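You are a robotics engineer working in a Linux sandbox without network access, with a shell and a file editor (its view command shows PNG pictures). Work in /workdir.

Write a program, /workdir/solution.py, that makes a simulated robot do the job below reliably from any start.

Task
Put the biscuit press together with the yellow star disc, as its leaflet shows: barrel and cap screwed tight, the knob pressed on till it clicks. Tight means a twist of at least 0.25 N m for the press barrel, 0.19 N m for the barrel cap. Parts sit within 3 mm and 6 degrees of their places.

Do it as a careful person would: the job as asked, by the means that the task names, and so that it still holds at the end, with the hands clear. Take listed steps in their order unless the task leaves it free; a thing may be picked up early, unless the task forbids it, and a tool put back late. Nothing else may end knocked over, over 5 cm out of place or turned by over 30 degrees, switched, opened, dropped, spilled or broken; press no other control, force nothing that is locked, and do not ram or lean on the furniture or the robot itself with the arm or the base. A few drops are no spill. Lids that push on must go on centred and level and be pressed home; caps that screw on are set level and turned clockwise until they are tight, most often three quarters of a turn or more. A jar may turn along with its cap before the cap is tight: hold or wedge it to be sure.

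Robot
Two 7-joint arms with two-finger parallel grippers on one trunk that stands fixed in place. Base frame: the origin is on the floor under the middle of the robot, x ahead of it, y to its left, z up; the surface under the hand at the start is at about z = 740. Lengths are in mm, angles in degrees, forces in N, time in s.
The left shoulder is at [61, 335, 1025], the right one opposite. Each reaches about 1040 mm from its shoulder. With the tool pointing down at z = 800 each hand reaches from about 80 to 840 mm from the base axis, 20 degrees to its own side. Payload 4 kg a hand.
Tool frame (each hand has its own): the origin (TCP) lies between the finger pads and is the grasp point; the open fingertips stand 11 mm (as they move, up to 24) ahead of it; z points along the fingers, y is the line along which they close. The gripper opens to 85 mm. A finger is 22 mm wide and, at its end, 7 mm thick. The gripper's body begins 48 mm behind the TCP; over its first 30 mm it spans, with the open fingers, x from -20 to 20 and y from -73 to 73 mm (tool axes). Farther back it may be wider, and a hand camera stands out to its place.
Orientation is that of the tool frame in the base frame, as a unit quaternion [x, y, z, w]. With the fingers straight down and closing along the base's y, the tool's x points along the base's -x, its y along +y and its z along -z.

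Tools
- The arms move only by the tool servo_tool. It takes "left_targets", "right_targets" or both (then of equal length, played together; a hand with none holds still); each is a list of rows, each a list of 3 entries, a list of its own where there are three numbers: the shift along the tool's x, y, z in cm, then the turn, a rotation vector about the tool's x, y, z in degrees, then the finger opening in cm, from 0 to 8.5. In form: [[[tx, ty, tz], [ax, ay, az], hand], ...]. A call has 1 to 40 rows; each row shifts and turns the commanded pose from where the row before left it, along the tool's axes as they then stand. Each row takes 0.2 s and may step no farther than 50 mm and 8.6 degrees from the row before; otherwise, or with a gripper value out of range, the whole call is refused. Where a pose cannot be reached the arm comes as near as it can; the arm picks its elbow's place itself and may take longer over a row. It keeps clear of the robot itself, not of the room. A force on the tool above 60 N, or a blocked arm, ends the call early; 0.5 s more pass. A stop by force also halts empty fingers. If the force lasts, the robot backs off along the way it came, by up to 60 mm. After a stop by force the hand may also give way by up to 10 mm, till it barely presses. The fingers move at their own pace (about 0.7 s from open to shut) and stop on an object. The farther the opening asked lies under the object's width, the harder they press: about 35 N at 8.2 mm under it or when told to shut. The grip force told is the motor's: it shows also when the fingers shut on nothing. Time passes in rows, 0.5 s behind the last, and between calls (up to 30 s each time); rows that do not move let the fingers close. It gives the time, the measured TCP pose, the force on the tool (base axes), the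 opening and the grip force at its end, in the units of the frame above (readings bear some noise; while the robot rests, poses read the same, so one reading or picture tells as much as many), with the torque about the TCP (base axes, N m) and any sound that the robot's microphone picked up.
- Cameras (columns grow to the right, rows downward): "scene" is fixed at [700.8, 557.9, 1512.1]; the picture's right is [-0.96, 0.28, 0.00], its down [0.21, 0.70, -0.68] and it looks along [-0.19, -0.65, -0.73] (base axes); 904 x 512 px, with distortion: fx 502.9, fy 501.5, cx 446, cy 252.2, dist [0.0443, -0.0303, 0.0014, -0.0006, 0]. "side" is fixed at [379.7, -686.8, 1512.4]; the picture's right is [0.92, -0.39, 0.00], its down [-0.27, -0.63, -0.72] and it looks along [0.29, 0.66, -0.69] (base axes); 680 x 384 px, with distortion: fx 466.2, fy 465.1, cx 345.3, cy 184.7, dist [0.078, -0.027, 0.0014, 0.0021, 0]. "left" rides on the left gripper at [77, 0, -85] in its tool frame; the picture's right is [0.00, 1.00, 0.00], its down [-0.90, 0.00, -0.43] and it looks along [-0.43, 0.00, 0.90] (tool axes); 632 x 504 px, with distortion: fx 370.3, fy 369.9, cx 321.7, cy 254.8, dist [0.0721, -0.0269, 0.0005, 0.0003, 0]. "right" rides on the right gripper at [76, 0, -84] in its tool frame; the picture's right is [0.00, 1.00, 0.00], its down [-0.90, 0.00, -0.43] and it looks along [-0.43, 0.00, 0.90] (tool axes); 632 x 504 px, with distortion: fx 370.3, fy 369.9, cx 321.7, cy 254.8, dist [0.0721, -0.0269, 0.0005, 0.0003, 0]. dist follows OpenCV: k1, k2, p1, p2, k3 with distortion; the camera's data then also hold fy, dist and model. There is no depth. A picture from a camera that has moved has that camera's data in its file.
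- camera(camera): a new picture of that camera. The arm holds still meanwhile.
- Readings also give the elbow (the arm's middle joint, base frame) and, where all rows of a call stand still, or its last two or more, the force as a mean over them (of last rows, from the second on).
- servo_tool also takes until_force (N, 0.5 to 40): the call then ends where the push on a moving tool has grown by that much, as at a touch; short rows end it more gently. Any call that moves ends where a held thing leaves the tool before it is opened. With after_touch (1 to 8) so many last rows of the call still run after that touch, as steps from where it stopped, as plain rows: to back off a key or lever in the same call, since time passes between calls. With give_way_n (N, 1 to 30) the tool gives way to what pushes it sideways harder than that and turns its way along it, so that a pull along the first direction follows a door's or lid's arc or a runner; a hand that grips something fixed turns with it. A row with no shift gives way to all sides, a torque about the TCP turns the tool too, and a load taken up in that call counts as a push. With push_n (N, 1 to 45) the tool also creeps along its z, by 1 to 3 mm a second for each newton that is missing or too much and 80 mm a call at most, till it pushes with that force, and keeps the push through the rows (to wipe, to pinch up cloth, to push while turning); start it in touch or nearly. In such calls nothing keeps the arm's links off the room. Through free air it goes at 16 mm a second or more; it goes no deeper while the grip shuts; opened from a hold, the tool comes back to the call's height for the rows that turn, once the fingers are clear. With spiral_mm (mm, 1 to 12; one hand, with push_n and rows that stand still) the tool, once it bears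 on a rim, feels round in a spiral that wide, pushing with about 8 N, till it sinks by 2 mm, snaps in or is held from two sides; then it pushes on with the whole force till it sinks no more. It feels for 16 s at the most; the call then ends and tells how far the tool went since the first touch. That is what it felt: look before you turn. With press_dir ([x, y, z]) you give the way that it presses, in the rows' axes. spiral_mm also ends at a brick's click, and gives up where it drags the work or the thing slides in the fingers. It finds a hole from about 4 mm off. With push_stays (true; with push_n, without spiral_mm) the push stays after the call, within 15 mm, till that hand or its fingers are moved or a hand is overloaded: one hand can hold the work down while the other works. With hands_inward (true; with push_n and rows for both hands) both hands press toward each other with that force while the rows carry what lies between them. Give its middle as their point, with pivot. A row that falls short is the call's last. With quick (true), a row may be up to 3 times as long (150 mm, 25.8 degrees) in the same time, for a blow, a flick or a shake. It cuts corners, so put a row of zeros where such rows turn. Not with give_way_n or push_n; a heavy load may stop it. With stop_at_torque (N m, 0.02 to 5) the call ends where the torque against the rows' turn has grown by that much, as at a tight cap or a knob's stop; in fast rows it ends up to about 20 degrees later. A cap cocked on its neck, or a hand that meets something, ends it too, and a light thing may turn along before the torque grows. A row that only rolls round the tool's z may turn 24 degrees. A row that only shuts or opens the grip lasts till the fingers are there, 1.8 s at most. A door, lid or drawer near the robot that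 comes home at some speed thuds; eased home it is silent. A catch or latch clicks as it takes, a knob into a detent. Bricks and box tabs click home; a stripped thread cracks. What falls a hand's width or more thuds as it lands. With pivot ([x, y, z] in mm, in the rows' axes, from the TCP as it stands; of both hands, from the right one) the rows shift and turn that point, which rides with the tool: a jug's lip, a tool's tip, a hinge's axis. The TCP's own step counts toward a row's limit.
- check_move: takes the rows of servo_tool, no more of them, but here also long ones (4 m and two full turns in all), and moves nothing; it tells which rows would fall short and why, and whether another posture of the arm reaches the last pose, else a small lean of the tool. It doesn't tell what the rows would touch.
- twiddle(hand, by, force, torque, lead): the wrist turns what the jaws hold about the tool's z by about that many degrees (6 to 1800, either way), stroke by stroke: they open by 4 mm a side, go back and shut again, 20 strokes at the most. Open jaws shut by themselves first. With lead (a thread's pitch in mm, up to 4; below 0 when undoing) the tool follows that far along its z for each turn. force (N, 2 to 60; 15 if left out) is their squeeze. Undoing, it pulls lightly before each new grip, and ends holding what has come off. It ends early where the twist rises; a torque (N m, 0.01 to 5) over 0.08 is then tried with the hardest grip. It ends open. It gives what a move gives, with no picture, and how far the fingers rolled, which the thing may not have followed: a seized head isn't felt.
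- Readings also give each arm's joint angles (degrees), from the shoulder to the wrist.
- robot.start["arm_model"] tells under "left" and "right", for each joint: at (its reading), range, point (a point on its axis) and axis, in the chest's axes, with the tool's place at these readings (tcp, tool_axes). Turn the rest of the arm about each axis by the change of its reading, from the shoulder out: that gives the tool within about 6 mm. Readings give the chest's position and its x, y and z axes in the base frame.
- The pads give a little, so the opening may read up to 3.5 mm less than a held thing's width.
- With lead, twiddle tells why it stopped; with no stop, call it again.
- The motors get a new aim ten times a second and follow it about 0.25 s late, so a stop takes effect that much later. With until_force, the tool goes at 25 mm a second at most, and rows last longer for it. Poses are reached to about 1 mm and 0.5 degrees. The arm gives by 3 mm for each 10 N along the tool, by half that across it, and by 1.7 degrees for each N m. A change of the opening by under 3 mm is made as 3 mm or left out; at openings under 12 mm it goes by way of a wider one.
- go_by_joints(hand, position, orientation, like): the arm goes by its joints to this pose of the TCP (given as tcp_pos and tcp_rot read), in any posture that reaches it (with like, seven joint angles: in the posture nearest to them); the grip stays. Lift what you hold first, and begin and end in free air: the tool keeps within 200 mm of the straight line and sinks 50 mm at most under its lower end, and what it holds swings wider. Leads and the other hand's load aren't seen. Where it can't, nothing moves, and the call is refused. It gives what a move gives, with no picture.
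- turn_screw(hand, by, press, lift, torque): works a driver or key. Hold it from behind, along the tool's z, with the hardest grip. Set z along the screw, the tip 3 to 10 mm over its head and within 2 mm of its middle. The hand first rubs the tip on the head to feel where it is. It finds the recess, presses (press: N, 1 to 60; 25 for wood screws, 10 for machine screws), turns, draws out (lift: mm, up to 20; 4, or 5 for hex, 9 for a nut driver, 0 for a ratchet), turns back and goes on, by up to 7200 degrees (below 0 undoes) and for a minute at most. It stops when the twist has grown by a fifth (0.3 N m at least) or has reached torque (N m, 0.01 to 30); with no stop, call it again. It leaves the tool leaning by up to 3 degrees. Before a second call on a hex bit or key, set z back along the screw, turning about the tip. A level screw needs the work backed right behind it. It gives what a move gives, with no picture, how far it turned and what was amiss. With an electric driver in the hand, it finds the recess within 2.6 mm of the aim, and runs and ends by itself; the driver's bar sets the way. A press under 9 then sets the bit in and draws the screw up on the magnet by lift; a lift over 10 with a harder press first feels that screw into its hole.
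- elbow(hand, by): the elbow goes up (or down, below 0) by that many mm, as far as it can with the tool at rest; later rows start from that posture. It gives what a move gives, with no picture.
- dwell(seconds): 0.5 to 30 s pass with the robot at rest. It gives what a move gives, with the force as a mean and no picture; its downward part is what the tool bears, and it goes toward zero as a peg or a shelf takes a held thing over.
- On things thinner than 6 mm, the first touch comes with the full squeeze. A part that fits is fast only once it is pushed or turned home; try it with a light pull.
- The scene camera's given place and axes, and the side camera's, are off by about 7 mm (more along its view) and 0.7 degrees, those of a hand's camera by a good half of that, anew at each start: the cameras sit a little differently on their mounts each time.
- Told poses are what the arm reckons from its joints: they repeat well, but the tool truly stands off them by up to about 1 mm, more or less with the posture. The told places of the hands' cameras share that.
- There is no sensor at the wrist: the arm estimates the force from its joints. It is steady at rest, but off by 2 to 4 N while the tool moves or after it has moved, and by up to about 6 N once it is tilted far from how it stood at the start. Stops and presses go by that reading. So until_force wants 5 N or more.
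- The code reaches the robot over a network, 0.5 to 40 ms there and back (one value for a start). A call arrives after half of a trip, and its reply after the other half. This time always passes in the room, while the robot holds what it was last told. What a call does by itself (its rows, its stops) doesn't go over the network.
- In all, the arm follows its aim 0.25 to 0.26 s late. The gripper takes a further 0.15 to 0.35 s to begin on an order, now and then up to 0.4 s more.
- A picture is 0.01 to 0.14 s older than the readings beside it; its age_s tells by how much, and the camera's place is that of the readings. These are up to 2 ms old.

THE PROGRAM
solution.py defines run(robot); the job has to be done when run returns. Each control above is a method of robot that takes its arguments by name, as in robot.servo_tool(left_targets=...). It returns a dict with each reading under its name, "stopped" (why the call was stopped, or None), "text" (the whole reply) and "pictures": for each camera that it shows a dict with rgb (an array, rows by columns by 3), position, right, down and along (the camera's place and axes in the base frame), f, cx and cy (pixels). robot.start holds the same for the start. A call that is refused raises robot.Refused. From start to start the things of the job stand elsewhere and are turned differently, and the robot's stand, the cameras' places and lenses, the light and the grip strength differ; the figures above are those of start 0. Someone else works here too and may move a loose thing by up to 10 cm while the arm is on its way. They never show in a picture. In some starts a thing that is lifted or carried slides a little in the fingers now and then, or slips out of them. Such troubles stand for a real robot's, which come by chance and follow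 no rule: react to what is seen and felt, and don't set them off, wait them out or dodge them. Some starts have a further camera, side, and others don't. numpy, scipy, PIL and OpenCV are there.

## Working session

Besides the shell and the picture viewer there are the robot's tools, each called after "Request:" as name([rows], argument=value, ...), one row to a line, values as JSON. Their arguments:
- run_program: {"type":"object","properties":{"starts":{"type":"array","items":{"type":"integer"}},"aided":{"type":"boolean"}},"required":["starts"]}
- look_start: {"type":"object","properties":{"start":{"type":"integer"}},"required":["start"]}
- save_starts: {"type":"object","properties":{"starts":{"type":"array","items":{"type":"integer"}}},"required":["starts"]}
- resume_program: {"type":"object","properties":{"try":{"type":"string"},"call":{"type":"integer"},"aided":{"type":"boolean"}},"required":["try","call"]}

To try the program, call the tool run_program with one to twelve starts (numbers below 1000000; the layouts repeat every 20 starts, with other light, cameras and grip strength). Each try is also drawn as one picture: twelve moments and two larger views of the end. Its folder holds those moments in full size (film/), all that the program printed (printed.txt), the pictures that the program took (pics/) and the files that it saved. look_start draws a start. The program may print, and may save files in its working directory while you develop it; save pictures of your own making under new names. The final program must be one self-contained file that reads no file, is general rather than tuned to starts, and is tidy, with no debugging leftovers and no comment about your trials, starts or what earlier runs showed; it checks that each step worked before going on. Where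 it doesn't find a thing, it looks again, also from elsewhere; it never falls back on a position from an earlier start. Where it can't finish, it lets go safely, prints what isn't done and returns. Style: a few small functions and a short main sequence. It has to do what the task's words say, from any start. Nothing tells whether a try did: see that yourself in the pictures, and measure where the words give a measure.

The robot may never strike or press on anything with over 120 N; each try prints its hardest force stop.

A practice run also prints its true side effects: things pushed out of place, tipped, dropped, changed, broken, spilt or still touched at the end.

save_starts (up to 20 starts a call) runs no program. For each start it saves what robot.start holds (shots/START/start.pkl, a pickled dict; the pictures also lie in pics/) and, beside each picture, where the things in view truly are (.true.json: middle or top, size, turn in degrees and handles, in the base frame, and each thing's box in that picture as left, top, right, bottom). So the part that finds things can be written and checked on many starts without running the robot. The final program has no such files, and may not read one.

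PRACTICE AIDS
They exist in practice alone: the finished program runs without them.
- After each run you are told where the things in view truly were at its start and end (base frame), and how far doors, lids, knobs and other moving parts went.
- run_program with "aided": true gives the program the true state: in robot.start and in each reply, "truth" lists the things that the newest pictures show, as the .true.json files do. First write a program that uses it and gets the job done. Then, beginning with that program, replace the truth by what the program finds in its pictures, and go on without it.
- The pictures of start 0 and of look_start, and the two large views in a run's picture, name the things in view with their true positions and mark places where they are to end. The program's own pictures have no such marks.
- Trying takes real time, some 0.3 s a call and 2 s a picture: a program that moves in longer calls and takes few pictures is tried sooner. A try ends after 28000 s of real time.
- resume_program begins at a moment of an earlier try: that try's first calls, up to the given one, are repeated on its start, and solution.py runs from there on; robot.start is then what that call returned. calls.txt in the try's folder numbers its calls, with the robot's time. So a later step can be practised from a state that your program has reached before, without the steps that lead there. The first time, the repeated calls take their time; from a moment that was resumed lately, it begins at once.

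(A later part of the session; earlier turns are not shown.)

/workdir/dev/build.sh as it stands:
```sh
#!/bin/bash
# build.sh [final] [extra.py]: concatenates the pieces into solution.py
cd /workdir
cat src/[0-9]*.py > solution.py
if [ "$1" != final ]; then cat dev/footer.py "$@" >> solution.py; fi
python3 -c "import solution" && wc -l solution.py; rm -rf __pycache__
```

View /workdir/runs/061_start404/film.png

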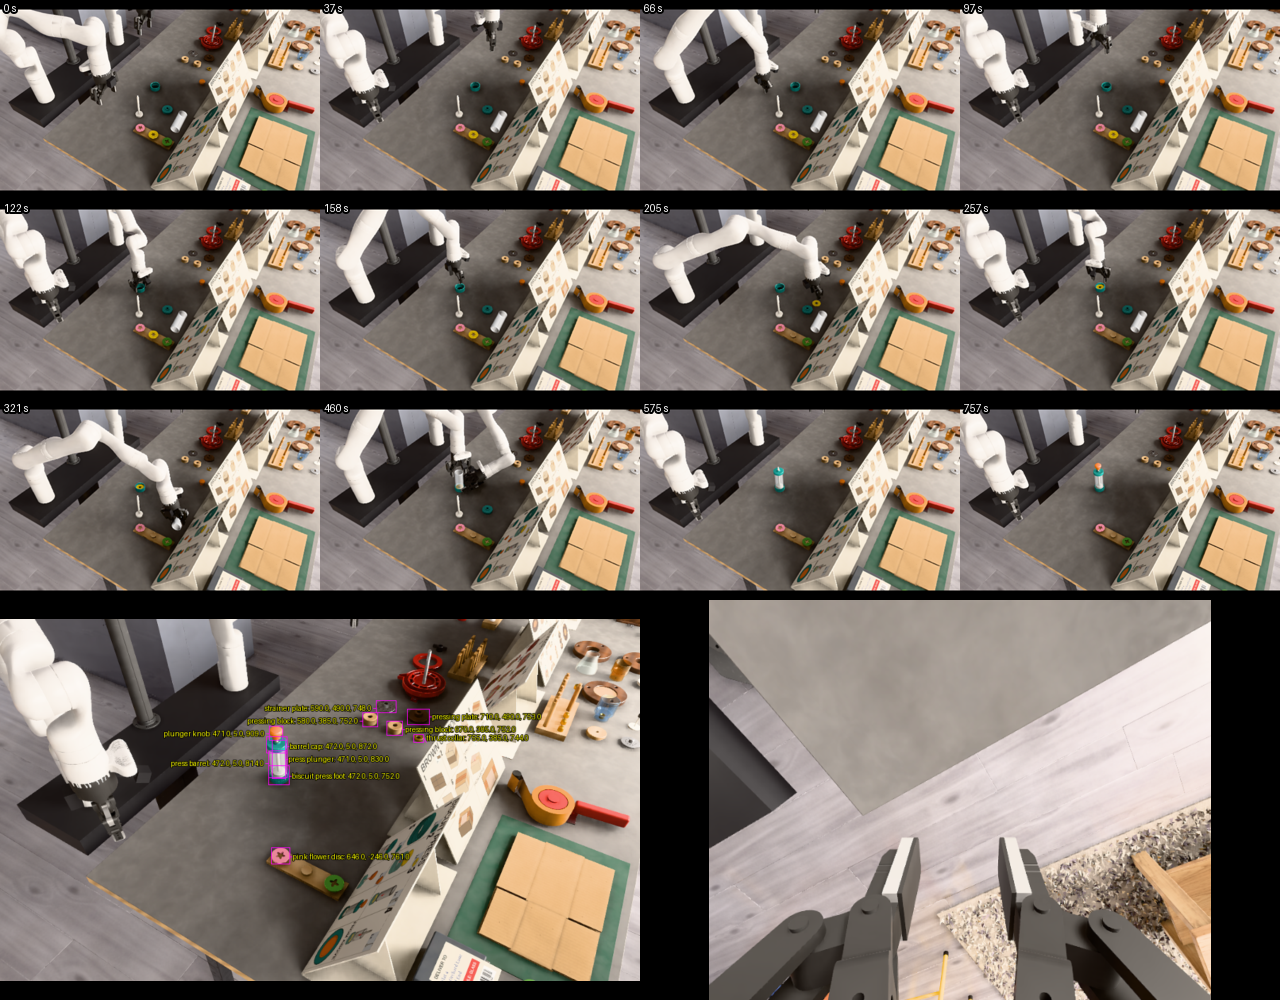

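```bash
cd /workdir; for r in runs/060_start18[4-9] runs/060_start19[01]; do echo $r; grep -n 'twidd\|dwell T\|heard' $r/log.txt | sed -e 's/ F \[.*ez [0-9]*//' | cut -c1-210 | grep -v 'thud' | awk '/twidd/{if(last)print "   last " last; last=""; first=1; next} /dwell/{if(first){print "   rest " $0; first=0} last=$0; next} {if(last)print "   last " last; last=""; match($0,/heard.*/); print "   " substr($0,RSTART,60)} END{if(last)print "   last " last}' | cut -c1-110; done | head -70
```

```text
runs/060_start184
   rest 209: 309.8 c154      dwell T [-0.3, -0.32, -0.28] [-0.01, 0.12, 0.12] F [-1.0, 1.4, 2.6] [1.3, 0.6, -0
   last 217: 317.6 c162      dwell T [-0.16, -0.37, -0.77] [0.03, -0.06, 0.64] F [-0.8, 0.4, 2.2] [-1.8, 0.6, 
   rest 343: 508.8 c257      dwell T [-0.27, -0.28, -0.09] [-0.26, -0.15, -0.15] F [0.3, 0.7, 0.3] [0.0, 1.4, 
   last 345: 510.7 c259      dwell T [-0.27, -0.33, -0.46] [-0.17, -0.12, 0.17] F [0.4, 0.5, 0.4] [0.2, 0.4, -
   heard: snap | stopped in row 16 (left hand): force lies on t
runs/060_start185
   rest 193: 286.9 c138      dwell T [-0.36, 0.07, -0.3] [-0.08, 0.12, -0.03] F [3.9, 4.5, 1.3] [1.8, -2.0, -1
   last 197: 291.0 c142      dwell T [-0.22, 0.13, -0.68] [0.05, 0.07, 0.37] F [4.1, 4.7, 1.7] [0.3, -1.5, 0.8
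   rest 337: 500.3 c251      dwell T [0.09, 0.23, -0.03] [-0.06, 0.48, 0.0] F [0.9, -2.0, -0.5] [3.1, -0.9, 0.
   last 345: 508.1 c259      dwell T [0.06, 0.21, 0.43] [0.04, 0.38, -0.34] F [1.7, 0.0, -0.4] [1.2, -1.3, 0.4
   heard: snap | stopped in row 18 (left hand): force lies on t
runs/060_start186
   rest 270: 387.7 c197      dwell T [-0.07, -0.37, 0.26] [-0.12, -0.28, -0.37] F [0.4, 2.1, 1.0] [-1.0, 0.9, 
   last 274: 391.5 c201      dwell T [-0.11, -0.19, -0.59] [-0.09, -0.15, 0.42] F [1.7, 2.8, 0.7] [-0.3, -0.5,
   rest 404: 588.2 c300      dwell T [-0.03, -0.28, -0.21] [0.41, -0.56, -0.28] F [-0.9, 0.6, 1.0] [2.0, -1.9,
   last 414: 597.8 c310      dwell T [-0.02, -0.26, -0.62] [0.1, -0.17, 0.22] F [0.5, 1.0, 1.5] [2.6, 0.2, -1.
   heard: snap | stopped in row 17 (left hand): force lies on t
runs/060_start187
   rest 194: 289.2 c139      dwell T [0.21, -0.38, 0.19] [0.15, 0.0, -0.12] F [-2.1, 3.8, 3.1] [2.3, -2.9, 0.2
   last 198: 293.2 c143      dwell T [0.52, -0.26, -0.45] [0.01, 0.03, 0.58] F [0.0, 2.9, 4.0] [1.4, -1.4, -0.
   rest 331: 498.6 c245      dwell T [0.53, -0.33, 0.03] [-0.22, 0.04, -0.06] F [-1.2, 0.6, 5.2] [1.1, 1.5, 0.
   last 343: 510.5 c257      dwell T [0.57, -0.36, -0.31] [-0.07, 0.02, 0.28] F [-0.8, 0.2, 5.5] [0.5, -0.3, -
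   heard: snap | stopped in row 15 (right hand): force lies on 
runs/060_start188
   rest 274: 397.3 c201      dwell T [-0.1, 0.16, -0.06] [0.14, -0.08, 0.04] F [1.8, 0.7, 0.2] [-0.1, -1.5, -2
   last 298: 421.5 c225      dwell T [-0.04, 0.17, -0.35] [-0.2, 0.06, 0.33] F [3.7, 0.1, 1.1] [-1.4, -0.4, -1
   rest 309: 444.7 c236      dwell T [-0.15, -0.14, 0.19] [0.16, 0.29, -0.31] F [0.7, 0.0, 0.9] [0.4, -0.7, -1
   last 311: 446.7 c238      dwell T [-0.12, -0.1, -0.48] [0.17, 0.21, 0.41] F [1.3, 0.7, 1.1] [0.7, -1.5, -1.
   rest 441: 645.2 c337      dwell T [-0.34, 0.2, -0.08] [-0.03, -0.04, -0.17] F [2.2, -0.2, 3.1] [-0.3, 0.5, 
   last 451: 654.9 c347      dwell T [-0.2, 0.31, -0.66] [0.03, 0.11, 0.43] F [3.7, 0.5, 3.4] [-2.0, 0.4, -2.5
   heard: snap | stopped in row 16 (right hand): force lies on 
runs/060_start189
   rest 261: 399.2 c189      dwell T [-0.48, -0.14, 0.08] [0.64, 0.31, -0.06] F [-0.9, 2.5, 1.7] [-0.3, 0.1, -
   last 269: 407.1 c197      dwell T [-0.53, -0.02, 0.76] [0.65, -0.13, -0.54] F [0.5, 1.8, 1.2] [-0.6, 1.1, -
   rest 408: 620.4 c305      dwell T [-0.36, -0.16, 0.05] [0.22, 0.16, 0.19] F [-0.2, -0.8, 3.1] [0.4, 0.3, 2.
   last 416: 628.3 c313      dwell T [0.04, 0.02, 0.53] [0.45, 0.21, -0.17] F [-0.2, -0.1, 0.9] [-1.0, -0.1, 2
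   heard: snap | stopped in row 15 (left hand): force lies on t
runs/060_start190
   rest 329: 466.8 c244      dwell T [-0.39, 0.14, -0.25] [-0.11, 0.16, 0.01] F [0.8, -1.2, 2.1] [-1.7, 3.0, 4
   last 333: 470.8 c248      dwell T [-0.51, -0.03, 0.52] [0.17, -0.01, -0.6] F [0.0, -1.8, 0.6] [-2.1, 3.0, 3
   rest 465: 668.2 c349      dwell T [-0.59, 0.01, 0.0] [-0.22, 0.15, -0.13] F [-0.9, 0.8, 0.4] [-0.9, 3.0, 1.
   last 475: 677.7 c359      dwell T [-0.37, 0.25, 0.55] [-0.12, -0.18, -0.66] F [2.4, 1.1, -0.4] [-2.2, 3.3, 
   heard: snap | stopped in row 16 (right hand): force lies on 
runs/060_start191
   rest 218: 319.9 c157      dwell T [0.09, 0.43, 0.02] [-0.08, 0.2, 0.01] F [0.3, -2.9, 2.4] [1.3, -0.3, 3.9]
   last 220: 321.9 c159      dwell T [0.22, 0.19, 0.49] [-0.11, 0.23, -0.43] F [-0.2, -2.5, 3.7] [0.7, 0.3, 3.
   rest 388: 548.8 c285      dwell T [-0.1, 0.03, -0.05] [-0.24, -0.3, 0.05] F [2.3, 0.2, 3.6] [-0.5, 0.7, 4.5
   last 396: 556.4 c293      dwell T [-0.08, 0.23, -0.49] [-0.16, -0.14, 0.53] F [3.3, -1.0, 3.6] [0.3, 0.3, 4
   heard: snap | stopped in row 16 (right hand): force lies on 
```

Request:
run_program(starts=[412,413,414,415,416,417,418,419,420,421,422,423])

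```text
start 412: the program ran to its end; ended at 788 s after 432 calls; force stops 0; side effects: none; picture: runs/062_start412/film.png
truly, at the start (base frame, mm): biscuit press foot middle [506.0, -210.0, 752.0], turned -87.0 degrees; yellow star disc middle [625.0, -125.0, 761.0], turned 90.0 degrees; press plunger middle [579.0, 195.0, 813.0], turned -123.0 degrees; press barrel middle [700.0, 246.0, 763.0], turned 168.0 degrees; barrel cap middle [702.0, 72.0, 750.0], turned 155.0 degrees; plunger knob middle [558.0, 94.0, 754.0], turned -96.0 degrees; pressing block middle [530.0, 485.0, 752.0], turned 90.0 degrees; pink flower disc middle [547.0, -125.0, 761.0], turned 90.0 degrees; pressing block middle [620.0, 485.0, 752.0], turned 90.0 degrees; disc rest middle [625.0, -125.0, 749.0], turned -180.0 degrees; thrust collar middle [705.0, 485.0, 744.0], turned 90.0 degrees; green clover disc middle [703.0, -125.0, 761.0], turned 90.0 degrees; carton leaflet middle [886.0, 280.0, 873.0], turned 90.0 degrees; strainer plate middle [540.0, 590.0, 748.0], turned 90.0 degrees
truly, at the end (base frame, mm): biscuit press foot middle [402.0, 41.0, 752.0], turned -54.0 degrees; yellow star disc middle [403.0, 41.0, 754.0], turned 158.0 degrees; press plunger middle [403.0, 41.0, 830.0], turned -141.0 degrees; press barrel middle [402.0, 41.0, 814.0], turned -118.0 degrees; barrel cap middle [402.0, 41.0, 872.0], turned 63.0 degrees; plunger knob middle [403.0, 41.0, 909.0], turned -110.0 degrees; pressing block middle [530.0, 485.0, 752.0], turned 90.0 degrees; strainer plate middle [540.0, 590.0, 748.0], turned 90.0 degrees; pressing block middle [620.0, 485.0, 752.0], turned 90.0 degrees; pressing plate middle [660.0, 590.0, 753.0], turned 90.0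 degrees; thrust collar middle [705.0, 485.0, 744.0], turned 90.0 degrees
Trouble: the barrel does not meet the thread, so its other end goes down.
The press is put together.

start 413: the program ran to its end; ended at 775 s after 428 calls; force stops 0; side effects: none; picture: runs/062_start413/film.png
truly, at the start (base frame, mm): biscuit press foot middle [547.0, -154.0, 752.0], turned -142.0 degrees; yellow star disc middle [531.0, -261.0, 761.0], turned 102.0 degrees; press plunger middle [628.0, 115.0, 813.0], turned -107.0 degrees; press barrel middle [625.0, 218.0, 763.0], turned -23.0 degrees; barrel cap middle [377.0, -114.0, 750.0], turned -88.0 degrees; plunger knob middle [692.0, -45.0, 754.0], turned -115.0 degrees; pink flower disc middle [455.0, -277.0, 761.0], turned 102.0 degrees; disc rest middle [531.0, -261.0, 749.0], turned -168.0 degrees; green clover disc middle [607.0, -245.0, 761.0], turned 102.0 degrees; pressing block middle [530.0, 385.0, 752.0], turned 90.0 degrees; pressing block middle [620.0, 385.0, 752.0], turned 90.0 degrees; biscuit press leaflet middle [874.0, -263.0, 873.0], turned -91.0 degrees; thrust collar middle [705.0, 385.0, 744.0], turned 90.0 degrees; strainer plate middle [540.0, 490.0, 748.0], turned 90.0 degrees; carton leaflet middle [886.0, 180.0, 873.0], turned 90.0 degrees
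truly, at the end (base frame, mm): biscuit press foot middle [478.0, 2.0, 752.0], turned -126.0 degrees; yellow star disc middle [478.0, 2.0, 754.0], turned 152.0 degrees; press plunger middle [478.0, 3.0, 830.0], turned -118.0 degrees; press barrel middle [478.0, 2.0, 814.0], turned -75.0 degrees; barrel cap middle [478.0, 2.0, 872.0], turned 52.0 degrees; plunger knob middle [478.0, 3.0, 909.0], turned -109.0 degrees; strainer plate middle [540.0, 490.0, 748.0], turned 90.0 degrees; pressing block middle [530.0, 385.0, 752.0], turned 90.0 degrees; pink flower disc middle [455.0, -277.0, 761.0], turned 102.0 degrees; pressing block middle [620.0, 385.0, 752.0], turned 90.0 degrees; pressing plate middle [660.0, 490.0, 753.0], turned 90.0 degrees; disc rest middle [531.0, -261.0, 749.0], turned -168.0 degrees; thrust collar middle [705.0, 385.0, 744.0], turned 90.0 degrees; green clover disc middle [607.0, -245.0, 761.0], turned 102.0 degrees
Trouble: the foot does not lie as it did.
Trouble: the barrel slipped out of the fingers.
Trouble: the barrel slipped out of the fingers.
Trouble: the cap slipped out of the fingers.
The press is put together.

start 414: the program ran to its end; ended at 906 s after 526 calls; force stops 0; side effects: none; picture: runs/062_start414/film.png
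truly, at the start (base frame, mm): biscuit press foot middle [672.0, 91.0, 752.0], turned -158.0 degrees; yellow star disc middle [620.0, -234.0, 761.0], turned 96.0 degrees; press plunger middle [572.0, 49.0, 813.0], turned 110.0 degrees; press barrel middle [353.0, 21.0, 763.0], turned -169.0 degrees; barrel cap middle [686.0, -122.0, 750.0], turned -62.0 degrees; plunger knob middle [468.0, 126.0, 754.0], turned 40.0 degrees; pink flower disc middle [543.0, -241.0, 761.0], turned 96.0 degrees; disc rest middle [620.0, -234.0, 749.0], turned -174.0 degrees; pressing block middle [530.0, 385.0, 752.0], turned 90.0 degrees; green clover disc middle [698.0, -226.0, 761.0], turned 96.0 degrees; pressing block middle [620.0, 385.0, 752.0], turned 90.0 degrees; strainer plate middle [540.0, 490.0, 748.0], turned 90.0 degrees; thrust collar middle [705.0, 385.0, 744.0], turned 90.0 degrees; pressing plate middle [660.0, 490.0, 753.0], turned 90.0 degrees; biscuit press leaflet middle [859.0, -271.0, 873.0], turned -94.0 degrees
truly, at the end (base frame, mm): biscuit press foot middle [496.0, -28.0, 752.0], turned 177.0 degrees; yellow star disc middle [496.0, -28.0, 754.0], turned 109.0 degrees; press plunger middle [496.0, -27.0, 830.0], turned 106.0 degrees; press barrel middle [496.0, -28.0, 814.0], turned 124.0 degrees; barrel cap middle [496.0, -28.0, 872.0], turned -91.0 degrees; plunger knob middle [496.0, -27.0, 909.0], turned 15.0 degrees; strainer plate middle [540.0, 490.0, 748.0], turned 90.0 degrees; pressing block middle [530.0, 385.0, 752.0], turned 90.0 degrees; pressing block middle [620.0, 385.0, 752.0], turned 90.0 degrees; pressing plate middle [660.0, 490.0, 753.0], turned 90.0 degrees; pink flower disc middle [543.0, -241.0, 761.0], turned 96.0 degrees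; thrust collar middle [705.0, 385.0, 744.0], turned 90.0 degrees; disc rest middle [620.0, -234.0, 749.0], turned -174.0 degrees
Trouble: the barrel does not meet the thread, so its other end goes down.
Trouble: the barrel slipped out of the fingers.
Trouble: the barrel does not meet the thread, so its other end goes down.
Trouble: the barrel slipped out of the fingers.
Trouble: the barrel slipped out of the fingers.
Trouble: the barrel does not meet the thread, so its other end goes down.
The press is put together.

start 415: the program ran to its end; ended at 719 s after 402 calls; force stops 0; side effects: none; picture: runs/062_start415/film.png
truly, at the start (base frame, mm): biscuit press foot middle [635.0, 23.0, 752.0], turned 68.0 degrees; yellow star disc middle [614.0, -368.0, 761.0], turned 66.0 degrees; press plunger middle [764.0, -122.0, 813.0], turned -178.0 degrees; press barrel middle [620.0, -151.0, 763.0], turned -37.0 degrees; barrel cap middle [507.0, -159.0, 750.0], turned 81.0 degrees; plunger knob middle [523.0, 51.0, 754.0], turned 121.0 degrees; pink flower disc middle [543.0, -336.0, 761.0], turned 66.0 degrees; disc rest middle [614.0, -368.0, 749.0], turned 156.0 degrees; green clover disc middle [686.0, -399.0, 761.0], turned 66.0 degrees; pressing block middle [580.0, 285.0, 752.0], turned 90.0 degrees; pressing block middle [670.0, 285.0, 752.0], turned 90.0 degrees; strainer plate middle [590.0, 390.0, 748.0], turned 90.0 degrees
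truly, at the end (base frame, mm): biscuit press foot middle [393.0, -7.0, 752.0], turned 105.0 degrees; yellow star disc middle [393.0, -7.0, 754.0], turned 128.0 degrees; press plunger middle [393.0, -8.0, 830.0], turned 133.0 degrees; press barrel middle [393.0, -7.0, 814.0], turned -67.0 degrees; barrel cap middle [393.0, -7.0, 872.0], turned 88.0 degrees; plunger knob middle [393.0, -8.0, 909.0], turned 116.0 degrees; pink flower disc middle [543.0, -336.0, 761.0], turned 66.0 degrees; strainer plate middle [590.0, 390.0, 748.0], turned 90.0 degrees; disc rest middle [614.0, -368.0, 749.0], turned 156.0 degrees; pressing block middle [580.0, 285.0, 752.0], turned 90.0 degrees; green clover disc middle [686.0, -399.0, 761.0], turned 66.0 degrees; pressing plate middle [710.0, 390.0, 753.0], turned 90.0 degrees; pressing block middle [670.0, 285.0, 752.0], turned 90.0 degrees
Trouble: the barrel does not meet the thread, so its other end goes down.
Trouble: there is no way to bring the barrel to the press.
Trouble: the right arm fell short.
The press is put together.

start 416: the program ran to its end; ended at 1227 s after 575 calls; force stops 0; side effects: none; picture: runs/062_start416/film.png
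truly, at the start (base frame, mm): biscuit press foot middle [736.0, 152.0, 752.0], turned -119.0 degrees; yellow star disc middle [619.0, -260.0, 761.0], turned 87.0 degrees; press plunger middle [629.0, -71.0, 813.0], turned 162.0 degrees; press barrel middle [741.0, -81.0, 763.0], turned -8.0 degrees; barrel cap middle [612.0, 107.0, 750.0], turned 41.0 degrees; plunger knob middle [814.0, -162.0, 754.0], turned -20.0 degrees; pink flower disc middle [541.0, -255.0, 761.0], turned 87.0 degrees; pressing block middle [630.0, 385.0, 752.0], turned 90.0 degrees; disc rest middle [619.0, -260.0, 749.0], turned 177.0 degrees; green clover disc middle [697.0, -264.0, 761.0], turned 87.0 degrees; strainer plate middle [640.0, 490.0, 748.0], turned 90.0 degrees; pressing block middle [720.0, 385.0, 752.0], turned 90.0 degrees
truly, at the end (base frame, mm): biscuit press foot middle [397.0, -6.0, 752.0], turned -154.0 degrees; yellow star disc middle [397.0, -6.0, 754.0], turned 3.0 degrees; press plunger middle [397.0, -7.0, 830.0], turned 177.0 degrees; press barrel middle [397.0, -6.0, 814.0], turned -2.0 degrees; barrel cap middle [397.0, -6.0, 872.0], turned 106.0 degrees; plunger knob middle [397.0, -7.0, 909.0], turned 69.0 degrees; strainer plate middle [640.0, 490.0, 748.0], turned 90.0 degrees; pressing block middle [630.0, 385.0, 752.0], turned 90.0 degrees; pink flower disc middle [541.0, -255.0, 761.0], turned 87.0 degrees; pressing block middle [720.0, 385.0, 752.0], turned 90.0 degrees; disc rest middle [619.0, -260.0, 749.0], turned 177.0 degrees; pressing plate middle [760.0, 490.0, 753.0], turned 90.0 degrees; green clover disc middle [697.0, -264.0, 761.0], turned 87.0 degrees
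truly, parts that move: brown carton left top flap turns from 90 (shut) to 0 (open) degrees: 0 at the start, 0 to 0 on the way, 0 at the end; brown carton front top flap turns from 90 (shut) to 0 (open) degrees: 0 at the start, 0 to 0 on the way, 0 at the end
Trouble: the yellow disc slipped out of the fingers.
Trouble: the yellow disc was caught 8 mm over its place.
Trouble: the yellow disc is nowhere to be seen.
Trouble: the disc had fallen onto the foot.
Trouble: the barrel slipped out of the fingers.
Trouble: the right arm fell short.
Trouble: the right arm fell short.
Trouble: the right arm fell short.
Trouble: the right arm fell short.
Trouble: the right arm fell short.
Trouble: the right arm fell short.
Trouble: the right arm fell short.
Trouble: the right arm fell short.
Trouble: the right arm fell short.
Trouble: the barrel does not lie as it did.
The press is put together.

start 417: the program ran to its end; ended at 765 s after 429 calls; force stops 0; side effects: none; picture: runs/062_start417/film.png
truly, at the start (base frame, mm): biscuit press foot middle [715.0, -80.0, 752.0], turned -99.0 degrees; yellow star disc middle [551.0, -277.0, 761.0], turned 59.0 degrees; press plunger middle [620.0, -69.0, 813.0], turned 171.0 degrees; press barrel middle [496.0, -96.0, 763.0], turned -19.0 degrees; barrel cap middle [544.0, 38.0, 750.0], turned -70.0 degrees; plunger knob middle [542.0, 117.0, 754.0], turned -43.0 degrees; pink flower disc middle [485.0, -237.0, 761.0], turned 59.0 degrees; disc rest middle [551.0, -277.0, 749.0], turned 149.0 degrees; green clover disc middle [618.0, -318.0, 761.0], turned 59.0 degrees; pressing block middle [530.0, 385.0, 752.0], turned 90.0 degrees; pressing block middle [620.0, 385.0, 752.0], turned 90.0 degrees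; thrust collar middle [705.0, 385.0, 744.0], turned 90.0 degrees; carton leaflet middle [886.0, 180.0, 873.0], turned 90.0 degrees; strainer plate middle [540.0, 490.0, 748.0], turned 90.0 degrees; pressing plate middle [660.0, 490.0, 753.0], turned 90.0 degrees
truly, at the end (base frame, mm): biscuit press foot middle [404.0, -7.0, 752.0], turned -122.0 degrees; yellow star disc middle [404.0, -7.0, 754.0], turned 137.0 degrees; press plunger middle [405.0, -7.0, 830.0], turned -175.0 degrees; press barrel middle [404.0, -7.0, 814.0], turned -102.0 degrees; barrel cap middle [404.0, -7.0, 872.0], turned -71.0 degrees; plunger knob middle [405.0, -7.0, 909.0], turned -61.0 degrees; strainer plate middle [540.0, 490.0, 748.0], turned 90.0 degrees; pressing block middle [530.0, 385.0, 752.0], turned 90.0 degrees; pressing block middle [620.0, 385.0, 752.0], turned 90.0 degrees; pressing plate middle [660.0, 490.0, 753.0], turned 90.0 degrees; green clover disc middle [618.0, -318.0, 761.0], turned 59.0 degrees; disc rest middle [551.0, -277.0, 749.0], turned 149.0 degrees; pink flower disc middle [485.0, -237.0, 761.0], turned 59.0 degrees; thrust collar middle [705.0, 385.0, 744.0], turned 90.0 degrees
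Trouble: the foot slipped out of the fingers.
Trouble: the barrel does not meet the thread, so its other end goes down.
The press is put together.

start 418: the program ran to its end; ended at 639 s after 359 calls; force stops 0; side effects: none; picture: runs/062_start418/film.png
truly, at the start (base frame, mm): biscuit press foot middle [638.0, -70.0, 752.0], turned -174.0 degrees; yellow star disc middle [589.0, -244.0, 761.0], turned 83.0 degrees; press plunger middle [460.0, 160.0, 813.0], turned 159.0 degrees; press barrel middle [525.0, -57.0, 763.0], turned -86.0 degrees; barrel cap middle [712.0, 221.0, 750.0], turned -59.0 degrees; plunger knob middle [514.0, 66.0, 754.0], turned -58.0 degrees; pressing block middle [530.0, 385.0, 752.0], turned 90.0 degrees; pink flower disc middle [511.0, -234.0, 761.0], turned 83.0 degrees; pressing block middle [620.0, 385.0, 752.0], turned 90.0 degrees; disc rest middle [589.0, -244.0, 749.0], turned 173.0 degrees; strainer plate middle [540.0, 490.0, 748.0], turned 90.0 degrees; green clover disc middle [666.0, -253.0, 761.0], turned 83.0 degrees; thrust collar middle [705.0, 385.0, 744.0], turned 90.0 degrees; pressing plate middle [660.0, 490.0, 753.0], turned 90.0 degrees; biscuit press leaflet middle [891.0, -260.0, 873.0], turned -90.0 degrees
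truly, at the end (base frame, mm): biscuit press foot middle [401.0, -4.0, 752.0], turned -163.0 degrees; yellow star disc middle [401.0, -3.0, 754.0], turned 83.0 degrees; press plunger middle [402.0, -3.0, 830.0], turned 142.0 degrees; press barrel middle [401.0, -4.0, 814.0], turned 136.0 degrees; barrel cap middle [401.0, -4.0, 872.0], turned 25.0 degrees; plunger knob middle [402.0, -3.0, 909.0], turned -72.0 degrees; strainer plate middle [540.0, 490.0, 748.0], turned 90.0 degrees; pressing block middle [530.0, 385.0, 752.0], turned 90.0 degrees; pressing block middle [620.0, 385.0, 752.0], turned 90.0 degrees; pressing plate middle [660.0, 490.0, 753.0], turned 90.0 degrees; pink flower disc middle [511.0, -234.0, 761.0], turned 83.0 degrees; thrust collar middle [705.0, 385.0, 744.0], turned 90.0 degrees; disc rest middle [589.0, -244.0, 749.0], turned 173.0 degrees; green clover disc middle [666.0, -253.0, 761.0], turned 83.0 degrees
The press is put together.

start 419: the program ran to its end; ended at 638 s after 333 calls; force stops 0; side effects: none; picture: runs/062_start419/film.png
truly, at the start (base frame, mm): biscuit press foot middle [582.0, -16.0, 752.0], turned -180.0 degrees; yellow star disc middle [581.0, -219.0, 761.0], turned 122.0 degrees; press plunger middle [552.0, -100.0, 813.0], turned -84.0 degrees; press barrel middle [638.0, 259.0, 763.0], turned 161.0 degrees; barrel cap middle [434.0, -52.0, 750.0], turned 84.0 degrees; plunger knob middle [589.0, 84.0, 754.0], turned -12.0 degrees; pink flower disc middle [515.0, -261.0, 761.0], turned 122.0 degrees; disc rest middle [581.0, -219.0, 749.0], turned -148.0 degrees; green clover disc middle [647.0, -178.0, 761.0], turned 122.0 degrees; pressing block middle [530.0,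 435.0, 752.0], turned 90.0 degrees
truly, at the end (base frame, mm): biscuit press foot middle [436.0, 102.0, 752.0], turned -167.0 degrees; yellow star disc middle [436.0, 101.0, 754.0], turned -158.0 degrees; press plunger middle [437.0, 101.0, 830.0], turned -59.0 degrees; press barrel middle [436.0, 102.0, 814.0], turned -115.0 degrees; barrel cap middle [436.0, 102.0, 872.0], turned 89.0 degrees; plunger knob middle [437.0, 101.0, 909.0], turned -7.0 degrees; pressing block middle [530.0, 435.0, 752.0], turned 90.0 degrees; strainer plate middle [540.0, 540.0, 748.0], turned 90.0 degrees; pressing block middle [620.0, 435.0, 752.0], turned 90.0 degrees; pressing plate middle [660.0, 540.0, 753.0], turned 90.0 degrees; pink flower disc middle [515.0, -261.0, 761.0], turned 122.0 degrees; thrust collar middle [705.0, 435.0, 744.0], turned 90.0 degrees; disc rest middle [581.0, -219.0, 749.0], turned -148.0 degrees
The press is put together.

start 420: the program ran to its end; ended at 663 s after 406 calls; force stops 0; side effects: none; picture: runs/062_start420/film.png
truly, at the start (base frame, mm): biscuit press foot middle [582.0, -317.0, 752.0], turned -86.0 degrees; yellow star disc middle [625.0, -225.0, 761.0], turned 90.0 degrees; press plunger middle [691.0, 64.0, 813.0], turned -171.0 degrees; press barrel middle [503.0, -102.0, 763.0], turned 157.0 degrees; barrel cap middle [651.0, 244.0, 750.0], turned 109.0 degrees; plunger knob middle [511.0, 40.0, 754.0], turned 77.0 degrees; pink flower disc middle [547.0, -225.0, 761.0], turned 90.0 degrees; disc rest middle [625.0, -225.0, 749.0], turned -180.0 degrees; pressing block middle [530.0, 385.0, 752.0], turned 90.0 degrees; green clover disc middle [703.0, -225.0, 761.0], turned 90.0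 degrees; pressing block middle [620.0, 385.0, 752.0], turned 90.0 degrees
truly, at the end (base frame, mm): biscuit press foot middle [401.0, 6.0, 752.0], turned -81.0 degrees; yellow star disc middle [402.0, 7.0, 754.0], turned -172.0 degrees; press plunger middle [401.0, 6.0, 830.0], turned 118.0 degrees; press barrel middle [401.0, 6.0, 814.0], turned 96.0 degrees; barrel cap middle [401.0, 6.0, 872.0], turned 72.0 degrees; plunger knob middle [401.0, 6.0, 909.0], turned 24.0 degrees; strainer plate middle [540.0, 490.0, 748.0], turned 90.0 degrees; pressing block middle [530.0, 385.0, 752.0], turned 90.0 degrees; pressing block middle [620.0, 385.0, 752.0], turned 90.0 degrees; pressing plate middle [660.0, 490.0, 753.0], turned 90.0 degrees; pink flower disc middle [547.0, -225.0, 761.0], turned 90.0 degrees; thrust collar middle [705.0, 385.0, 744.0], turned 90.0 degrees; disc rest middle [625.0, -225.0, 749.0], turned -180.0 degrees
Trouble: the barrel does not meet the thread, so its other end goes down.
Trouble: there is no way to bring the barrel to the press.
Trouble: there is no way to bring the barrel to the press.
The press is put together.

start 421: the program ran to its end; ended at 618 s after 322 calls; force stops 0; side effects: none; picture: runs/062_start421/film.png
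truly, at the start (base frame, mm): biscuit press foot middle [612.0, -165.0, 752.0], turned 78.0 degrees; yellow star disc middle [681.0, -310.0, 761.0], turned 81.0 degrees; press plunger middle [687.0, -221.0, 813.0], turned -102.0 degrees; press barrel middle [437.0, -1.0, 763.0], turned 48.0 degrees; barrel cap middle [617.0, -8.0, 750.0], turned -42.0 degrees; plunger knob middle [763.0, -28.0, 754.0], turned 108.0 degrees; pink flower disc middle [604.0, -298.0, 761.0], turned 81.0 degrees; disc rest middle [681.0, -310.0, 749.0], turned 171.0 degrees; green clover disc middle [758.0, -322.0, 761.0], turned 81.0 degrees; pressing block middle [580.0, 335.0, 752.0], turned 90.0 degrees
truly, at the end (base frame, mm): biscuit press foot middle [521.0, -84.0, 752.0], turned 30.0 degrees; yellow star disc middle [521.0, -85.0, 754.0], turned 141.0 degrees; press plunger middle [521.0, -84.0, 830.0], turned -83.0 degrees; press barrel middle [521.0, -84.0, 814.0], turned -146.0 degrees; barrel cap middle [521.0, -84.0, 872.0], turned -42.0 degrees; plunger knob middle [521.0, -84.0, 909.0], turned 32.0 degrees; strainer plate middle [590.0, 440.0, 748.0], turned 90.0 degrees; pressing block middle [580.0, 335.0, 752.0], turned 90.0 degrees; pink flower disc middle [604.0, -298.0, 761.0], turned 81.0 degrees; pressing plate middle [710.0, 440.0, 753.0], turned 90.0 degrees; pressing block middle [670.0, 335.0, 752.0], turned 90.0 degrees; disc rest middle [681.0, -310.0, 749.0], turned 171.0 degrees; green clover disc middle [758.0, -322.0, 761.0], turned 81.0 degrees; thrust collar middle [755.0, 335.0, 744.0], turned 90.0 degrees
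The press is put together.

start 422: the program ran to its end; ended at 865 s after 504 calls; force stops 0; side effects: none; picture: runs/062_start422/film.png
truly, at the start (base frame, mm): biscuit press foot middle [650.0, 178.0, 752.0], turned -165.0 degrees; yellow star disc middle [588.0, -277.0, 761.0], turned 92.0 degrees; press plunger middle [780.0, -49.0, 813.0], turned -141.0 degrees; press barrel middle [630.0, -71.0, 763.0], turned 177.0 degrees; barrel cap middle [656.0, -180.0, 750.0], turned -167.0 degrees; plunger knob middle [735.0, -206.0, 754.0], turned -171.0 degrees; pressing block middle [580.0, 335.0, 752.0], turned 90.0 degrees; pink flower disc middle [510.0, -280.0, 761.0], turned 92.0 degrees; pressing block middle [670.0, 335.0, 752.0], turned 90.0 degrees; disc rest middle [588.0, -277.0, 749.0], turned -178.0 degrees; strainer plate middle [590.0, 440.0, 748.0], turned 90.0 degrees; thrust collar middle [755.0, 335.0, 744.0], turned 90.0 degrees; green clover disc middle [666.0, -274.0, 761.0], turned 92.0 degrees; pressing plate middle [710.0, 440.0, 753.0], turned 90.0 degrees
truly, at the end (base frame, mm): biscuit press foot middle [401.0, -18.0, 752.0], turned -118.0 degrees; yellow star disc middle [400.0, -18.0, 754.0], turned -78.0 degrees; press plunger middle [401.0, -19.0, 830.0], turned 22.0 degrees; press barrel middle [401.0, -18.0, 814.0], turned -158.0 degrees; barrel cap middle [401.0, -18.0, 872.0], turned 146.0 degrees; plunger knob middle [401.0, -19.0, 909.0], turned -106.0 degrees; strainer plate middle [590.0, 440.0, 748.0], turned 90.0 degrees; pressing block middle [580.0, 335.0, 752.0], turned 90.0 degrees; pink flower disc middle [510.0, -280.0, 761.0], turned 92.0 degrees; disc rest middle [588.0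, -277.0, 749.0], turned -178.0 degrees; pressing plate middle [710.0, 440.0, 753.0], turned 90.0 degrees; pressing block middle [670.0, 335.0, 752.0], turned 90.0 degrees; green clover disc middle [666.0, -274.0, 761.0], turned 92.0 degrees; thrust collar middle [755.0, 335.0, 744.0], turned 90.0 degrees
Trouble: the foot does not lie as it did.
Trouble: the yellow disc slipped out of the fingers.
Trouble: the disc had fallen onto the foot.
Trouble: the foot slipped out of the fingers.
Trouble: the plunger slipped out of the fingers.
The press is put together.

start 423: the program ran to its end; ended at 932 s after 544 calls; force stops 0; side effects: none; picture: runs/062_start423/film.png
truly, at the start (base frame, mm): biscuit press foot middle [668.0, -209.0, 752.0], turned 10.0 degrees; yellow star disc middle [599.0, -376.0, 761.0], turned 71.0 degrees; press plunger middle [671.0, -125.0, 813.0], turned 48.0 degrees; press barrel middle [637.0, 103.0, 763.0], turned -17.0 degrees; barrel cap middle [756.0, -211.0, 750.0], turned 110.0 degrees; plunger knob middle [519.0, -75.0, 754.0], turned 37.0 degrees; pink flower disc middle [526.0, -350.0, 761.0], turned 71.0 degrees; disc rest middle [599.0, -376.0, 749.0], turned 161.0 degrees; green clover disc middle [673.0, -402.0, 761.0], turned 71.0 degrees; pressing block middle [580.0, 285.0, 752.0], turned 90.0 degrees; pressing block middle [670.0, 285.0, 752.0], turned 90.0 degrees; strainer plate middle [590.0, 390.0, 748.0], turned 90.0 degrees
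truly, at the end (base frame, mm): biscuit press foot middle [405.0, -3.0, 752.0], turned 0.0 degrees; yellow star disc middle [406.0, -3.0, 754.0], turned -48.0 degrees; press plunger middle [405.0, -4.0, 830.0], turned 72.0 degrees; press barrel middle [405.0, -3.0, 814.0], turned 140.0 degrees; barrel cap middle [405.0, -3.0, 872.0], turned 25.0 degrees; plunger knob middle [405.0, -4.0, 909.0], turned 51.0 degrees; pink flower disc middle [525.0, -352.0, 761.0], turned 70.0 degrees; strainer plate middle [590.0, 390.0, 748.0], turned 90.0 degrees; disc rest middle [599.0, -378.0, 749.0], turned 160.0 degrees; green clover disc middle [672.0, -404.0, 761.0], turned 71.0 degrees; pressing block middle [580.0, 285.0, 752.0], turned 90.0 degrees; pressing plate middle [710.0, 390.0, 753.0], turned 90.0 degrees; pressing block middle [670.0, 285.0, 752.0], turned 90.0 degrees
truly, parts that move: brown carton front top flap turns from 90 (shut) to 0 (open) degrees: 0 at the start, 0 to 0 on the way, 0 at the end
Trouble: the fingers did not close on the yellow disc.
Trouble: the yellow disc is no longer where it was.
Trouble: the yellow disc is nowhere to be seen.
Trouble: the disc had fallen onto the foot.
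Trouble: the yellow disc does not lie as it did.
Trouble: the barrel does not meet the thread, so its other end goes down.
The press is put together.
```

```bash
cd /workdir; cp solution.py /tmp/final_24of24.py; cp -r src /tmp/src_062; dev/build.sh
```

```text
1565 solution.py
```

View /workdir/runs/062_start416/film.png

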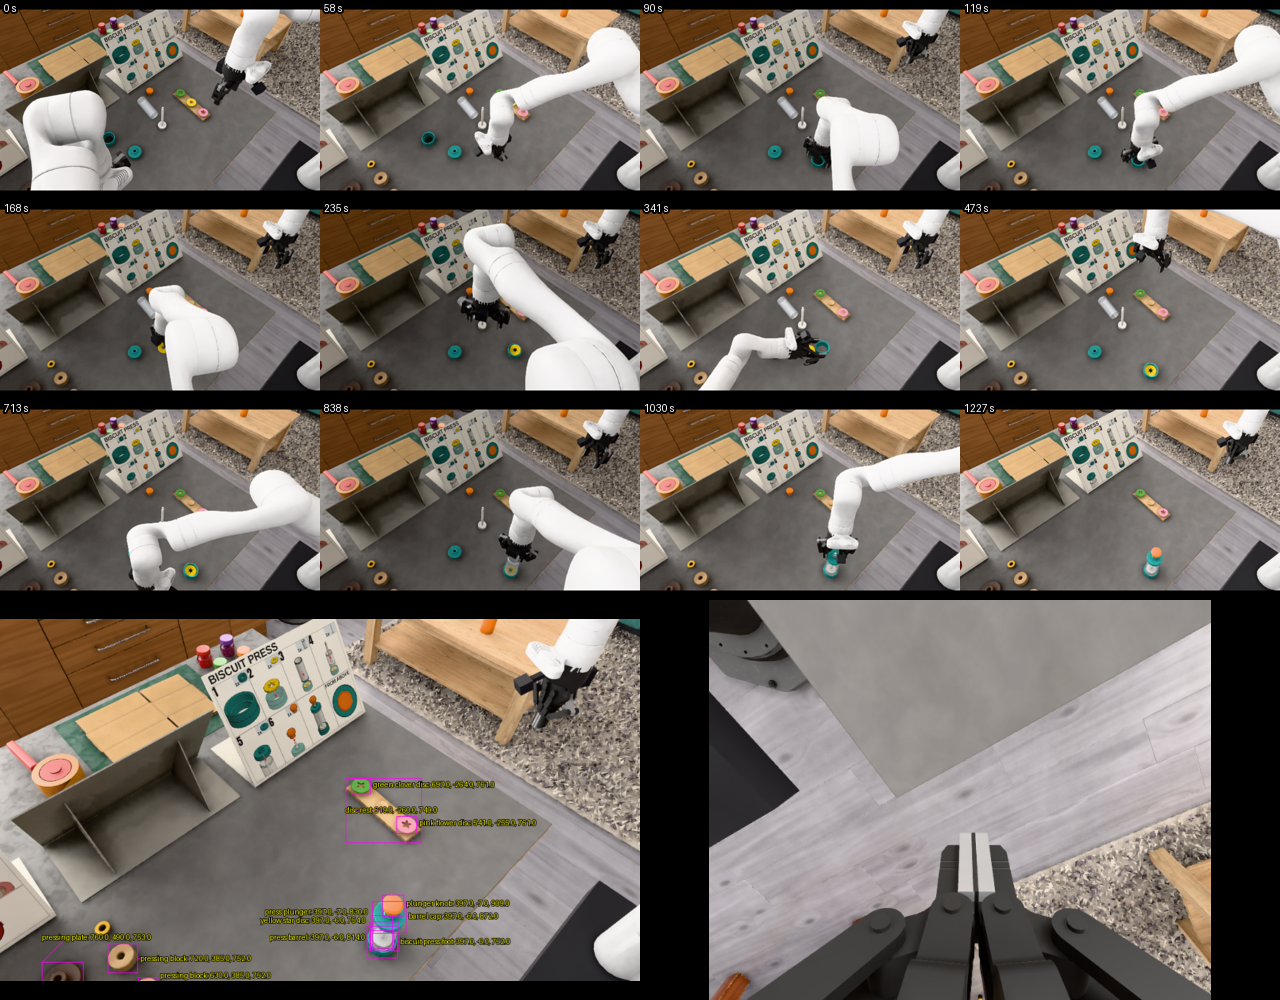

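Request:
run_program(starts=[416,415,420,423], aided=true)

```text
start 416: the program ran to its end; ended at 1145 s after 647 calls; force stops 0; side effects: bp barrel on the floor; picture: runs/063_start416/film.png
truly, at the start (base frame, mm): biscuit press foot middle [736.0, 152.0, 752.0], turned -119.0 degrees; yellow star disc middle [619.0, -260.0, 761.0], turned 87.0 degrees; press plunger middle [629.0, -71.0, 813.0], turned 162.0 degrees; press barrel middle [741.0, -81.0, 763.0], turned -8.0 degrees; barrel cap middle [612.0, 107.0, 750.0], turned 41.0 degrees; plunger knob middle [814.0, -162.0, 754.0], turned -20.0 degrees; pink flower disc middle [541.0, -255.0, 761.0], turned 87.0 degrees; pressing block middle [630.0, 385.0, 752.0], turned 90.0 degrees; disc rest middle [619.0, -260.0, 749.0], turned 177.0 degrees; green clover disc middle [697.0, -264.0, 761.0], turned 87.0 degrees; strainer plate middle [640.0, 490.0, 748.0], turned 90.0 degrees; pressing block middle [720.0, 385.0, 752.0], turned 90.0 degrees
truly, at the end (base frame, mm): biscuit press foot middle [400.0, -23.0, 752.0], turned -102.0 degrees; yellow star disc middle [401.0, -22.0, 754.0], turned -16.0 degrees; press plunger middle [629.0, -71.0, 813.0], turned 162.0 degrees; press barrel middle [806.0, 1557.0, 24.0], turned -118.0 degrees; barrel cap middle [612.0, 107.0, 750.0], turned 41.0 degrees; plunger knob middle [814.0, -162.0, 754.0], turned -20.0 degrees; strainer plate middle [640.0, 490.0, 748.0], turned 90.0 degrees; pressing block middle [630.0, 385.0, 752.0], turned 90.0 degrees; pink flower disc middle [541.0, -255.0, 761.0], turned 87.0 degrees; pressing block middle [720.0, 385.0, 752.0], turned 90.0 degrees; disc rest middle [619.0, -260.0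, 749.0], turned 177.0 degrees; pressing plate middle [760.0, 490.0, 753.0], turned 90.0 degrees; green clover disc middle [697.0, -264.0, 761.0], turned 87.0 degrees
Trouble: the foot does not lie as it did.
Trouble: the foot does not lie as it did.
Trouble: the yellow disc was caught 8 mm over its place.
Trouble: the barrel slipped out of the fingers.
Trouble: the barrel does not meet the thread, so its other end goes down.
Trouble: the barrel slipped out of the fingers.
Trouble: the barrel is nowhere to be seen.
Trouble: the barrel is not in the press.
Trouble: the barrel is nowhere to be seen.
Trouble: the barrel is not in the press.
Trouble: the barrel is nowhere to be seen.
Trouble: the barrel is not in the press.
Trouble: the barrel is nowhere to be seen.
Trouble: the barrel is not in the press.
Trouble: the barrel is nowhere to be seen.
Trouble: the barrel is not in the press.
Trouble: the barrel is nowhere to be seen.
Trouble: the barrel is not in the press.
Not done: barrel, plunger, cap, knob.
t=1145 calls=647 views=136 cpu=262

start 415: the program ran to its end; ended at 720 s after 413 calls; force stops 0; side effects: none; picture: runs/063_start415/film.png
truly, at the start (base frame, mm): biscuit press foot middle [635.0, 23.0, 752.0], turned 68.0 degrees; yellow star disc middle [614.0, -368.0, 761.0], turned 66.0 degrees; press plunger middle [764.0, -122.0, 813.0], turned -178.0 degrees; press barrel middle [620.0, -151.0, 763.0], turned -37.0 degrees; barrel cap middle [507.0, -159.0, 750.0], turned 81.0 degrees; plunger knob middle [523.0, 51.0, 754.0], turned 121.0 degrees; pink flower disc middle [543.0, -336.0, 761.0], turned 66.0 degrees; disc rest middle [614.0, -368.0, 749.0], turned 156.0 degrees; green clover disc middle [686.0, -399.0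, 761.0], turned 66.0 degrees; pressing block middle [580.0, 285.0, 752.0], turned 90.0 degrees; pressing block middle [670.0, 285.0, 752.0], turned 90.0 degrees; strainer plate middle [590.0, 390.0, 748.0], turned 90.0 degrees
truly, at the end (base frame, mm): biscuit press foot middle [396.0, -4.0, 752.0], turned 108.0 degrees; yellow star disc middle [396.0, -4.0, 754.0], turned 130.0 degrees; press plunger middle [396.0, -5.0, 830.0], turned 133.0 degrees; press barrel middle [396.0, -4.0, 814.0], turned 96.0 degrees; barrel cap middle [396.0, -4.0, 872.0], turned 89.0 degrees; plunger knob middle [396.0, -5.0, 909.0], turned 117.0 degrees; pink flower disc middle [543.0, -336.0, 761.0], turned 66.0 degrees; strainer plate middle [590.0, 390.0, 748.0], turned 90.0 degrees; disc rest middle [614.0, -368.0, 749.0], turned 156.0 degrees; pressing block middle [580.0, 285.0, 752.0], turned 90.0 degrees; green clover disc middle [686.0, -399.0, 761.0], turned 66.0 degrees; pressing plate middle [710.0, 390.0, 753.0], turned 90.0 degrees; pressing block middle [670.0, 285.0, 752.0], turned 90.0 degrees
Trouble: the barrel does not meet the thread, so its other end goes down.
Trouble: there is no way to bring the barrel to the press.
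The press is put together.
t=720 calls=413 views=54 cpu=66

start 420: the program ran to its end; ended at 654 s after 361 calls; force stops 0; side effects: none; picture: runs/063_start420/film.png
truly, at the start (base frame, mm): biscuit press foot middle [582.0, -317.0, 752.0], turned -86.0 degrees; yellow star disc middle [625.0, -225.0, 761.0], turned 90.0 degrees; press plunger middle [691.0, 64.0, 813.0], turned -171.0 degrees; press barrel middle [503.0, -102.0, 763.0], turned 157.0 degrees; barrel cap middle [651.0, 244.0, 750.0], turned 109.0 degrees; plunger knob middle [511.0, 40.0, 754.0], turned 77.0 degrees; pink flower disc middle [547.0, -225.0, 761.0], turned 90.0 degrees; disc rest middle [625.0, -225.0, 749.0], turned -180.0 degrees; pressing block middle [530.0, 385.0, 752.0], turned 90.0 degrees; green clover disc middle [703.0, -225.0, 761.0], turned 90.0 degrees; pressing block middle [620.0, 385.0, 752.0], turned 90.0 degrees
truly, at the end (base frame, mm): biscuit press foot middle [400.0, 2.0, 752.0], turned -78.0 degrees; yellow star disc middle [399.0, 2.0, 754.0], turned -170.0 degrees; press plunger middle [400.0, 3.0, 830.0], turned 118.0 degrees; press barrel middle [400.0, 2.0, 814.0], turned 100.0 degrees; barrel cap middle [400.0, 2.0, 872.0], turned 72.0 degrees; plunger knob middle [400.0, 3.0, 909.0], turned 25.0 degrees; strainer plate middle [540.0, 490.0, 748.0], turned 90.0 degrees; pressing block middle [530.0, 385.0, 752.0], turned 90.0 degrees; pressing block middle [620.0, 385.0, 752.0], turned 90.0 degrees; pressing plate middle [660.0, 490.0, 753.0], turned 90.0 degrees; pink flower disc middle [547.0, -225.0, 761.0], turned 90.0 degrees; thrust collar middle [705.0, 385.0, 744.0], turned 90.0 degrees; disc rest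 middle [625.0, -225.0, 749.0], turned -180.0 degrees
Trouble: the barrel does not meet the thread, so its other end goes down.
The press is put together.
t=654 calls=361 views=51 cpu=37

start 423: the program ran to its end; ended at 675 s after 360 calls; force stops 0; side effects: none; picture: runs/063_start423/film.png
truly, at the start (base frame, mm): biscuit press foot middle [668.0, -209.0, 752.0], turned 10.0 degrees; yellow star disc middle [599.0, -376.0, 761.0], turned 71.0 degrees; press plunger middle [671.0, -125.0, 813.0], turned 48.0 degrees; press barrel middle [637.0, 103.0, 763.0], turned -17.0 degrees; barrel cap middle [756.0, -211.0, 750.0], turned 110.0 degrees; plunger knob middle [519.0, -75.0, 754.0], turned 37.0 degrees; pink flower disc middle [526.0, -350.0, 761.0], turned 71.0 degrees; disc rest middle [599.0, -376.0, 749.0], turned 161.0 degrees; green clover disc middle [673.0, -402.0, 761.0], turned 71.0 degrees; pressing block middle [580.0, 285.0, 752.0], turned 90.0 degrees; pressing block middle [670.0, 285.0, 752.0], turned 90.0 degrees; strainer plate middle [590.0, 390.0, 748.0], turned 90.0 degrees
truly, at the end (base frame, mm): biscuit press foot middle [422.0, 13.0, 752.0], turned 63.0 degrees; yellow star disc middle [422.0, 13.0, 754.0], turned 153.0 degrees; press plunger middle [422.0, 12.0, 830.0], turned 72.0 degrees; press barrel middle [422.0, 13.0, 814.0], turned 117.0 degrees; barrel cap middle [422.0, 13.0, 872.0], turned 30.0 degrees; plunger knob middle [422.0, 12.0, 909.0], turned 62.0 degrees; pink flower disc middle [526.0, -350.0, 761.0], turned 71.0 degrees; strainer plate middle [590.0, 390.0, 748.0], turned 90.0 degrees; disc rest middle [599.0, -376.0, 749.0], turned 161.0 degrees; green clover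 disc middle [673.0, -402.0, 761.0], turned 71.0 degrees; pressing block middle [580.0, 285.0, 752.0], turned 90.0 degrees; pressing plate middle [710.0, 390.0, 753.0], turned 90.0 degrees; pressing block middle [670.0, 285.0, 752.0], turned 90.0 degrees
truly, parts that move: brown carton front top flap turns from 90 (shut) to 0 (open) degrees: 0 at the start, 0 to 0 on the way, 0 at the end
Trouble: the barrel does not meet the thread, so its other end goes down.
The press is put together.
t=675 calls=360 views=52 cpu=44
```

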